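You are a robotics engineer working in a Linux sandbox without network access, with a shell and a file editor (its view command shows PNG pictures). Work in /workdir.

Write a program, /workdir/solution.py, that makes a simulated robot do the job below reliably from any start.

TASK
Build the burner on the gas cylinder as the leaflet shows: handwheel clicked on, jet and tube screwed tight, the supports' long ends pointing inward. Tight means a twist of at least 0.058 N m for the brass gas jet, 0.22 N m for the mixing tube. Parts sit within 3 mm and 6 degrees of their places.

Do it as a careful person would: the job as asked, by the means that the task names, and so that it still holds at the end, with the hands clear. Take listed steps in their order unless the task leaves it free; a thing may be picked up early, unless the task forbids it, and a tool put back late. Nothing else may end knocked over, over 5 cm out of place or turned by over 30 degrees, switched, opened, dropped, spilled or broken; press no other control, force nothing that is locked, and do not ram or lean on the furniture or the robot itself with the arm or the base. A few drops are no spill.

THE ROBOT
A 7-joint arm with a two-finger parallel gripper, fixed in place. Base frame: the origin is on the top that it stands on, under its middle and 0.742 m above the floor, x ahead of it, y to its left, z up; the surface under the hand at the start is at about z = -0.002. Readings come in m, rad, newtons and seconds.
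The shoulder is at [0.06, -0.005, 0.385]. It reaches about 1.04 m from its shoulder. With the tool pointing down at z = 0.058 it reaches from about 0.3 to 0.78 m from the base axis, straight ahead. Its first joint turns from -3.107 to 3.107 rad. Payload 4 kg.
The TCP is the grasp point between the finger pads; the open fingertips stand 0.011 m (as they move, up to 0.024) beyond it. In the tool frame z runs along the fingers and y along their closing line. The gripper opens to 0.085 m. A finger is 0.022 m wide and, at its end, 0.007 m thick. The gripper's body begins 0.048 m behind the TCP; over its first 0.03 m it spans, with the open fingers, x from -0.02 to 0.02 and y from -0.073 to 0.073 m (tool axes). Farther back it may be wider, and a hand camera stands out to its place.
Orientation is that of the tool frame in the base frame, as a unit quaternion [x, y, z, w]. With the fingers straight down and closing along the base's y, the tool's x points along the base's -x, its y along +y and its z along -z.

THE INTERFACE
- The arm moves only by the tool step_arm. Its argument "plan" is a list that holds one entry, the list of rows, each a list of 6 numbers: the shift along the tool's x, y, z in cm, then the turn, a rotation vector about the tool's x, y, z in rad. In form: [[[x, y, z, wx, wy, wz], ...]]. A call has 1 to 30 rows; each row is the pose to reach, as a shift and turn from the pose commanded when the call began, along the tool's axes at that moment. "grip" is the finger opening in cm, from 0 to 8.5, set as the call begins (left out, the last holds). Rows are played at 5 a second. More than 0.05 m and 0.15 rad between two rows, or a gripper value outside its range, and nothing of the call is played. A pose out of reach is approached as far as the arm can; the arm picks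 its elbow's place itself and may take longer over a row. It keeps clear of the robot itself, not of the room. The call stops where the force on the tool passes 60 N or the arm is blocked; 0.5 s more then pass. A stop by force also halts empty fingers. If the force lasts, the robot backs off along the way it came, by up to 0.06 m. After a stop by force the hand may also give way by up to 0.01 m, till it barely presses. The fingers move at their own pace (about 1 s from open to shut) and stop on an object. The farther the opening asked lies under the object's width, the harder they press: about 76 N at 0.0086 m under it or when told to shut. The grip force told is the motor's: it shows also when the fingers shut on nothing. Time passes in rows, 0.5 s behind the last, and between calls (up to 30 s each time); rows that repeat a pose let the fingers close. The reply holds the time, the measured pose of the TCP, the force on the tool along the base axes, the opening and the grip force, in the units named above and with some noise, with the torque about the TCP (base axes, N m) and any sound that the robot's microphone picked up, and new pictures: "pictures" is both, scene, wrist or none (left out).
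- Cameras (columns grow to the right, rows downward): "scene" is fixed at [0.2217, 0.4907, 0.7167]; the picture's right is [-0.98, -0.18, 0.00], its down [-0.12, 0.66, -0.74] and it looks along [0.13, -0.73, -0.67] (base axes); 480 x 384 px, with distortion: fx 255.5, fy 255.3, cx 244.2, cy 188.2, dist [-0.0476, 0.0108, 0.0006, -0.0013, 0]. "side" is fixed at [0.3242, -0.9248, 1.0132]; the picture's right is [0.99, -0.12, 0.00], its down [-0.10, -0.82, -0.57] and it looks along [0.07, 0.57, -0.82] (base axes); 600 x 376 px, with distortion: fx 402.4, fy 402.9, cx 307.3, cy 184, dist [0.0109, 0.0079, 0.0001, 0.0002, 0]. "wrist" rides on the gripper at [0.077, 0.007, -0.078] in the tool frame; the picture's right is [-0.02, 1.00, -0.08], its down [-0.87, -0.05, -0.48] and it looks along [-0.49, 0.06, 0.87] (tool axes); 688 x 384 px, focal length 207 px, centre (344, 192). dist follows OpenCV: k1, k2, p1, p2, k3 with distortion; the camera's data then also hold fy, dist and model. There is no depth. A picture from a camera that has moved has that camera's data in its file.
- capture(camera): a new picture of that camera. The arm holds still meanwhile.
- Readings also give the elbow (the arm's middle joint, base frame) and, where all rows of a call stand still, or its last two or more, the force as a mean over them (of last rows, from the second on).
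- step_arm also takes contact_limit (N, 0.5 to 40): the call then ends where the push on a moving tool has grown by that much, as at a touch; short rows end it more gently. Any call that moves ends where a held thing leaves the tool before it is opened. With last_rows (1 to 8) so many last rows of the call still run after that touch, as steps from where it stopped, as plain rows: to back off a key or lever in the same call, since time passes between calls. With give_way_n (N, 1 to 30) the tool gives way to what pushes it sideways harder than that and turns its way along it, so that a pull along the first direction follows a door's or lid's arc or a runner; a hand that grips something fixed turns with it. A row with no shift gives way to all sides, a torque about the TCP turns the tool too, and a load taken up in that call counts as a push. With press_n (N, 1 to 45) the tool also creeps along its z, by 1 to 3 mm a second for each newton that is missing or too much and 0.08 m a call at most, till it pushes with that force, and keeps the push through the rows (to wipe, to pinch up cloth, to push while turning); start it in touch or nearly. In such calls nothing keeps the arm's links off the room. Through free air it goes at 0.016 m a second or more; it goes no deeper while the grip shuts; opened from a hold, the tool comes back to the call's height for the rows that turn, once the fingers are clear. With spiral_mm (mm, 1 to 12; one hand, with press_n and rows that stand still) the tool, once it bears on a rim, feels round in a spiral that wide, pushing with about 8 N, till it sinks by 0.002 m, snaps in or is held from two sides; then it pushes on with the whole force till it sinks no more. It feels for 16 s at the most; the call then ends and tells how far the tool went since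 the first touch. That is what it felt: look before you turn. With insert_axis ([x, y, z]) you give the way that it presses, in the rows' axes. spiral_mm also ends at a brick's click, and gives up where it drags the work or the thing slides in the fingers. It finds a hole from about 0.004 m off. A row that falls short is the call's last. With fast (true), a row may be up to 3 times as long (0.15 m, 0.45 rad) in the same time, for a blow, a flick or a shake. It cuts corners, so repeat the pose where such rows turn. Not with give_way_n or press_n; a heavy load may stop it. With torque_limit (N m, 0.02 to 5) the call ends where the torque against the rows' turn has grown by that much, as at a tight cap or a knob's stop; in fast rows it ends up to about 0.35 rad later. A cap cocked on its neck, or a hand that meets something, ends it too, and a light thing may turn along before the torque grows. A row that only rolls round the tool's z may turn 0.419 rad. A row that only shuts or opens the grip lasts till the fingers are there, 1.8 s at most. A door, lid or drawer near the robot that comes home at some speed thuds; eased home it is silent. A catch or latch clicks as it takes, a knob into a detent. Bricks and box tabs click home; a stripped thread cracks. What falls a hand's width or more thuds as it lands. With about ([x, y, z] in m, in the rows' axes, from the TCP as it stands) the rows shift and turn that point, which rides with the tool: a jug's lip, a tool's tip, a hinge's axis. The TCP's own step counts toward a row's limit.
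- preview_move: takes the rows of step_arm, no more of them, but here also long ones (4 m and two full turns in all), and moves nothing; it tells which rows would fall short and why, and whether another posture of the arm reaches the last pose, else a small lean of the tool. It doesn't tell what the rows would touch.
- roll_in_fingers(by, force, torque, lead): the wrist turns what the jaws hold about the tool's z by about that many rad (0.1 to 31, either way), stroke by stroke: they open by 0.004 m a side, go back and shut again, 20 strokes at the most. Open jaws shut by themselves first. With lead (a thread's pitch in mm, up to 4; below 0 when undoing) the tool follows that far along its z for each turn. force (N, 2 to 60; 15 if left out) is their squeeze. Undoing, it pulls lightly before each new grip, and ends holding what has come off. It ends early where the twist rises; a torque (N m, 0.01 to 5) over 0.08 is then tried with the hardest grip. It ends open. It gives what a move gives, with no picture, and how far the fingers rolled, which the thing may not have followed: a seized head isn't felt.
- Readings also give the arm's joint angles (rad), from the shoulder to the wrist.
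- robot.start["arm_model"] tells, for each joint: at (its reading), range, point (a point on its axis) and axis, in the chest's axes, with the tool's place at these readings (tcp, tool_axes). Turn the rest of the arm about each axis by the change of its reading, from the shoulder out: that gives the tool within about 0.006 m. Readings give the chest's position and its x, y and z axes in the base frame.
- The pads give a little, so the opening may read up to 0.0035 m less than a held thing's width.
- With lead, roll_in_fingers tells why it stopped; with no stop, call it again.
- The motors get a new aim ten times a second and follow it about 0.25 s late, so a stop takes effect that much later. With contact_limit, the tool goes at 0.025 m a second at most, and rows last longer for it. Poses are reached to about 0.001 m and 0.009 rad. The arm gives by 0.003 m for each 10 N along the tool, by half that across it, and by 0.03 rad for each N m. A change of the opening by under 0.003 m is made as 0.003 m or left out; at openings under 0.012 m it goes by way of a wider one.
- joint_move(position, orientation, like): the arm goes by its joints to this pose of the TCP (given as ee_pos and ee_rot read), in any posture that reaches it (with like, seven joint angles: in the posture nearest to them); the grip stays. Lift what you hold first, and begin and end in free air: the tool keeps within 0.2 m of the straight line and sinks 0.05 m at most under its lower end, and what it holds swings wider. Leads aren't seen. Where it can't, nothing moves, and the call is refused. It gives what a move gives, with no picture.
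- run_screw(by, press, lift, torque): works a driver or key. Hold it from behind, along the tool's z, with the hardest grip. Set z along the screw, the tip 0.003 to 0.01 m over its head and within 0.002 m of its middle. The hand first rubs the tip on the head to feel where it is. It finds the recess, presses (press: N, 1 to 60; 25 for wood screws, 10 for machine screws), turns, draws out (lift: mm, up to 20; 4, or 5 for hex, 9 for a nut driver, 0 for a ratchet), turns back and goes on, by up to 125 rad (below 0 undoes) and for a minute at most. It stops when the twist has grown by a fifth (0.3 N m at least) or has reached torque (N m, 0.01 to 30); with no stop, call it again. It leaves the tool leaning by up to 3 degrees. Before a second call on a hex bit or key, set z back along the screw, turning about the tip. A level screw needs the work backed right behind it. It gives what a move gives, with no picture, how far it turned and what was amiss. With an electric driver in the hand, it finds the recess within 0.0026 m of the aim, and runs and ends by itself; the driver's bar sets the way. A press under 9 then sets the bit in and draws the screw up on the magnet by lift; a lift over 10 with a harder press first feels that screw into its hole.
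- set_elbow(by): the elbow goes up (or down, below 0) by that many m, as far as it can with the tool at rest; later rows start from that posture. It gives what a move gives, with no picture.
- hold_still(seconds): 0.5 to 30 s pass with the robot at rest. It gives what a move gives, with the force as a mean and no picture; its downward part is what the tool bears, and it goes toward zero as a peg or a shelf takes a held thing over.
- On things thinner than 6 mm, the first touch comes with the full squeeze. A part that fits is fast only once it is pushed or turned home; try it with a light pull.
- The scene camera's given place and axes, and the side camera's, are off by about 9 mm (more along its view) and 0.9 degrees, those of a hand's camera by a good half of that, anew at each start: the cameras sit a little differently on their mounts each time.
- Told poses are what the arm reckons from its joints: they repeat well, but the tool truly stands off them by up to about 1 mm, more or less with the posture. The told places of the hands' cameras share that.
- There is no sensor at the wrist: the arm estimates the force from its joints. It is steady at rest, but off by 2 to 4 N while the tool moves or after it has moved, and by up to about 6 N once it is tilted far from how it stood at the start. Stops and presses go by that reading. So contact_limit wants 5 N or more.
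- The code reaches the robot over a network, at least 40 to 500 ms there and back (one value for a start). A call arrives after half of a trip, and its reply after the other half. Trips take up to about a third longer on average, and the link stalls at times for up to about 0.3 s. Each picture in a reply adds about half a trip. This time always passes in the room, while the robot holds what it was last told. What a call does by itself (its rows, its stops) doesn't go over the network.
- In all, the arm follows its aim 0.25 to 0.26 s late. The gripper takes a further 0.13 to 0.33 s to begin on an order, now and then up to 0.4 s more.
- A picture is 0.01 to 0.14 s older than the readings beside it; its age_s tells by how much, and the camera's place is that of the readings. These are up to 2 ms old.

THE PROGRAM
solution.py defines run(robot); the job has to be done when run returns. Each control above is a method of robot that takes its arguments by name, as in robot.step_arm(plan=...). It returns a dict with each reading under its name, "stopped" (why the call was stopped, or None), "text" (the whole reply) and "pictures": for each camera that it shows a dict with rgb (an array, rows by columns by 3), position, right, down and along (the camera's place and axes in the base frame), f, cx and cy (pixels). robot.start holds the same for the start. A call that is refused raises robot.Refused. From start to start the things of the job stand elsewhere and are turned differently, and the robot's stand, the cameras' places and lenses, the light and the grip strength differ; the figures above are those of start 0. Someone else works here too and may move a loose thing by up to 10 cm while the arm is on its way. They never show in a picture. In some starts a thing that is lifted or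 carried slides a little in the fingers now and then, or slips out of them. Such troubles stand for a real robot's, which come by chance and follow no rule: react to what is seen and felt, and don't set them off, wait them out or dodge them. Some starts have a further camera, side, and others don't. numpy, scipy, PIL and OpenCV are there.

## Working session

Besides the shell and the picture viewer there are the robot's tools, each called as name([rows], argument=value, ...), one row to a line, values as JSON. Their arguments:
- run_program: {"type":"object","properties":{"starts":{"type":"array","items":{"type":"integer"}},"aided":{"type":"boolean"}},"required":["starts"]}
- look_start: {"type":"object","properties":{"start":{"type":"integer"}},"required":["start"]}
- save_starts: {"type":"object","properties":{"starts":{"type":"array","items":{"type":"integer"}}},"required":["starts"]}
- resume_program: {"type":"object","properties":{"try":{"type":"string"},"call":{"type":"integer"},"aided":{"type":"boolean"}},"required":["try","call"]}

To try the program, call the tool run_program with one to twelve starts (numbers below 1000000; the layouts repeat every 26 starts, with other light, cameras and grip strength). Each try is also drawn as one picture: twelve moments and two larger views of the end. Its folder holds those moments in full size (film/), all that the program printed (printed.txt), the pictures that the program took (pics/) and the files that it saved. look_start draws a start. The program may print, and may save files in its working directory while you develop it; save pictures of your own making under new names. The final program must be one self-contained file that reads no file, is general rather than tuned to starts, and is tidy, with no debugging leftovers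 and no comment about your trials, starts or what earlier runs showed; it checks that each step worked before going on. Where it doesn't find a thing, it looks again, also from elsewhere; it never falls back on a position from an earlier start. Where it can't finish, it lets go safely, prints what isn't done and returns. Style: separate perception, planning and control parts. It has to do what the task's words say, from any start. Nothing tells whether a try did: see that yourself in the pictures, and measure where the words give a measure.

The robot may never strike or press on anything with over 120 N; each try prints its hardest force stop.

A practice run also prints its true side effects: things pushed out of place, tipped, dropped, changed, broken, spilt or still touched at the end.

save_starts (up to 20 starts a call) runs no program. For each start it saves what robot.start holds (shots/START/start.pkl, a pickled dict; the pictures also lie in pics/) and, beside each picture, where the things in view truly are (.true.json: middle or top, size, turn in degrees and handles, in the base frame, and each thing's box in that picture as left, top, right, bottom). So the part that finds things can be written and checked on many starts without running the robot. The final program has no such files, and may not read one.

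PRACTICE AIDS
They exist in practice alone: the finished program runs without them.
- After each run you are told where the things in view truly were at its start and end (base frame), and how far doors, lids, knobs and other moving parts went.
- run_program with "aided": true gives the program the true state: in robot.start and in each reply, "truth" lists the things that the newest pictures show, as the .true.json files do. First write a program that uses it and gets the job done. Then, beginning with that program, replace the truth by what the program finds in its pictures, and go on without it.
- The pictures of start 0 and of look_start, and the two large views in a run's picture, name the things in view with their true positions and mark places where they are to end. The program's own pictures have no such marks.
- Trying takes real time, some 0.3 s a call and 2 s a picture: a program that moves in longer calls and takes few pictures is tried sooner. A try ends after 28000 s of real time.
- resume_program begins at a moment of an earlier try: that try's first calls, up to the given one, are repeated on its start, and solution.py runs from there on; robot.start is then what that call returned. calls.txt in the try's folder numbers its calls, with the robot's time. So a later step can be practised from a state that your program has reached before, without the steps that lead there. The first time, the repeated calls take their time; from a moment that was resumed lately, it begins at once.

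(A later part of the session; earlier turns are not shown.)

View /workdir/runs/039_start163/film.png

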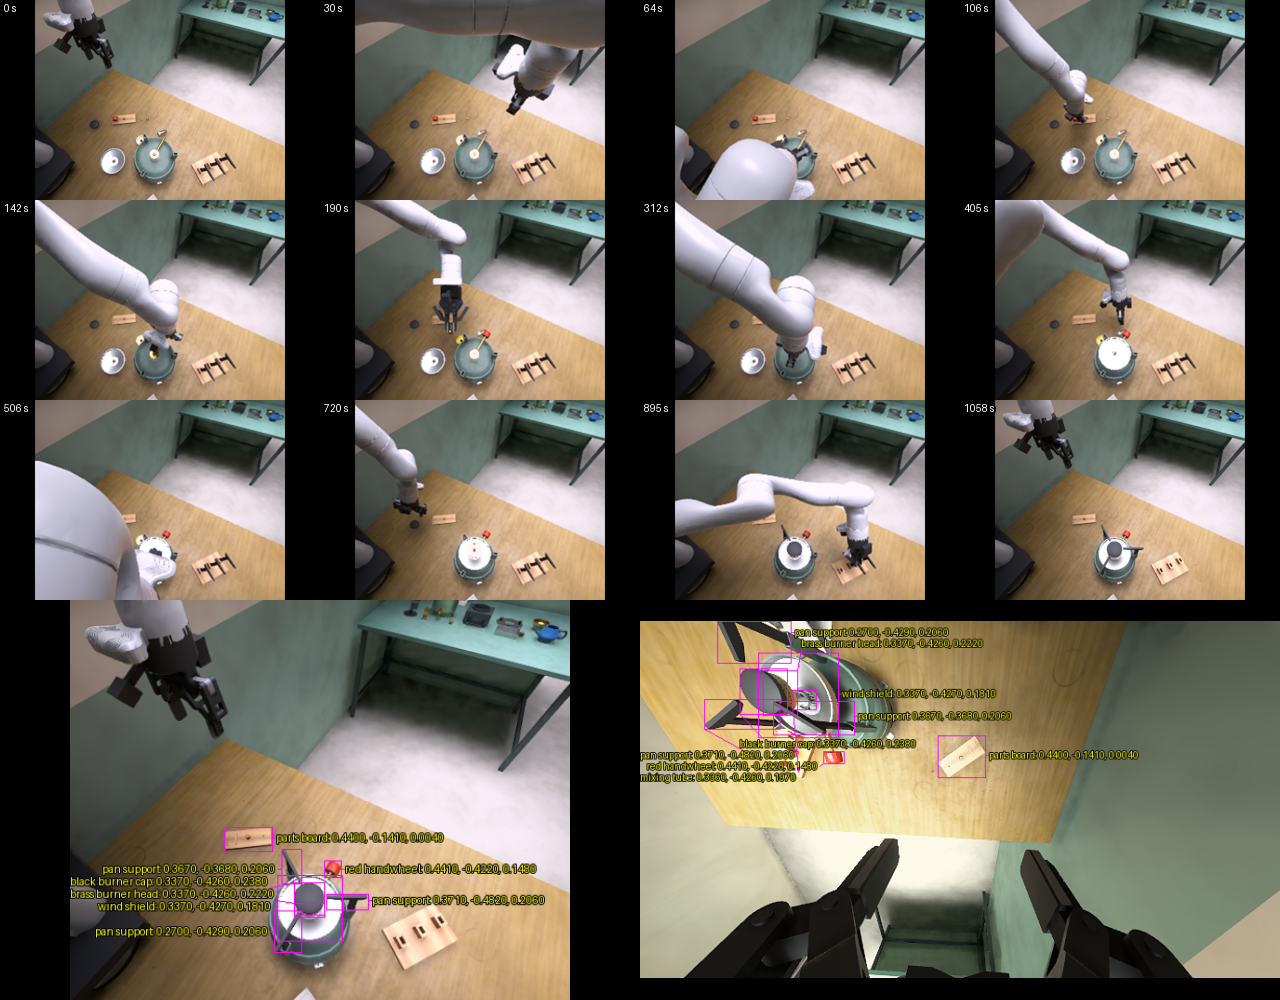

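View /workdir/runs/039_start165/film.png

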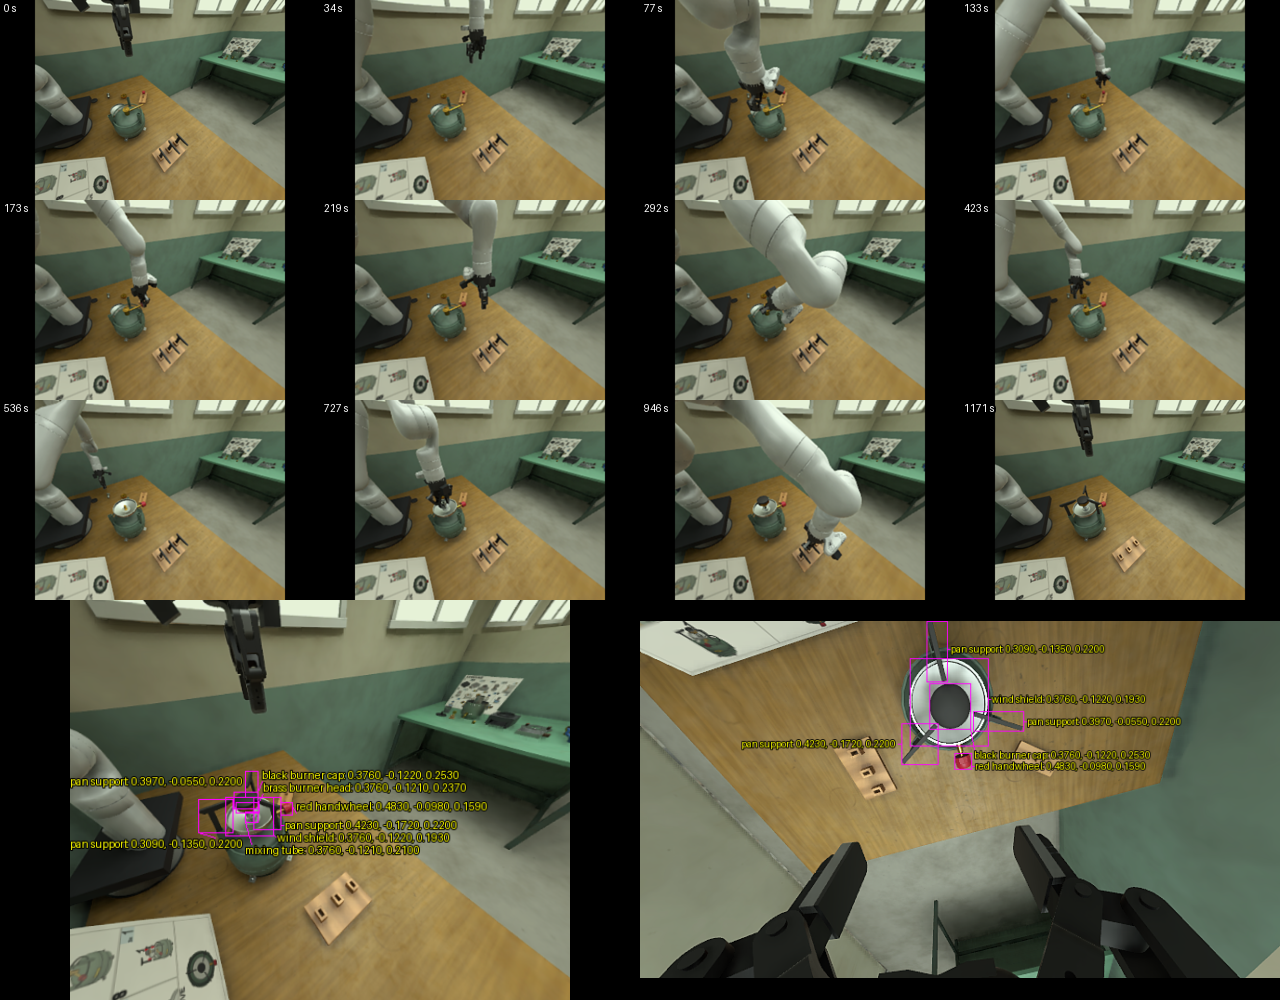

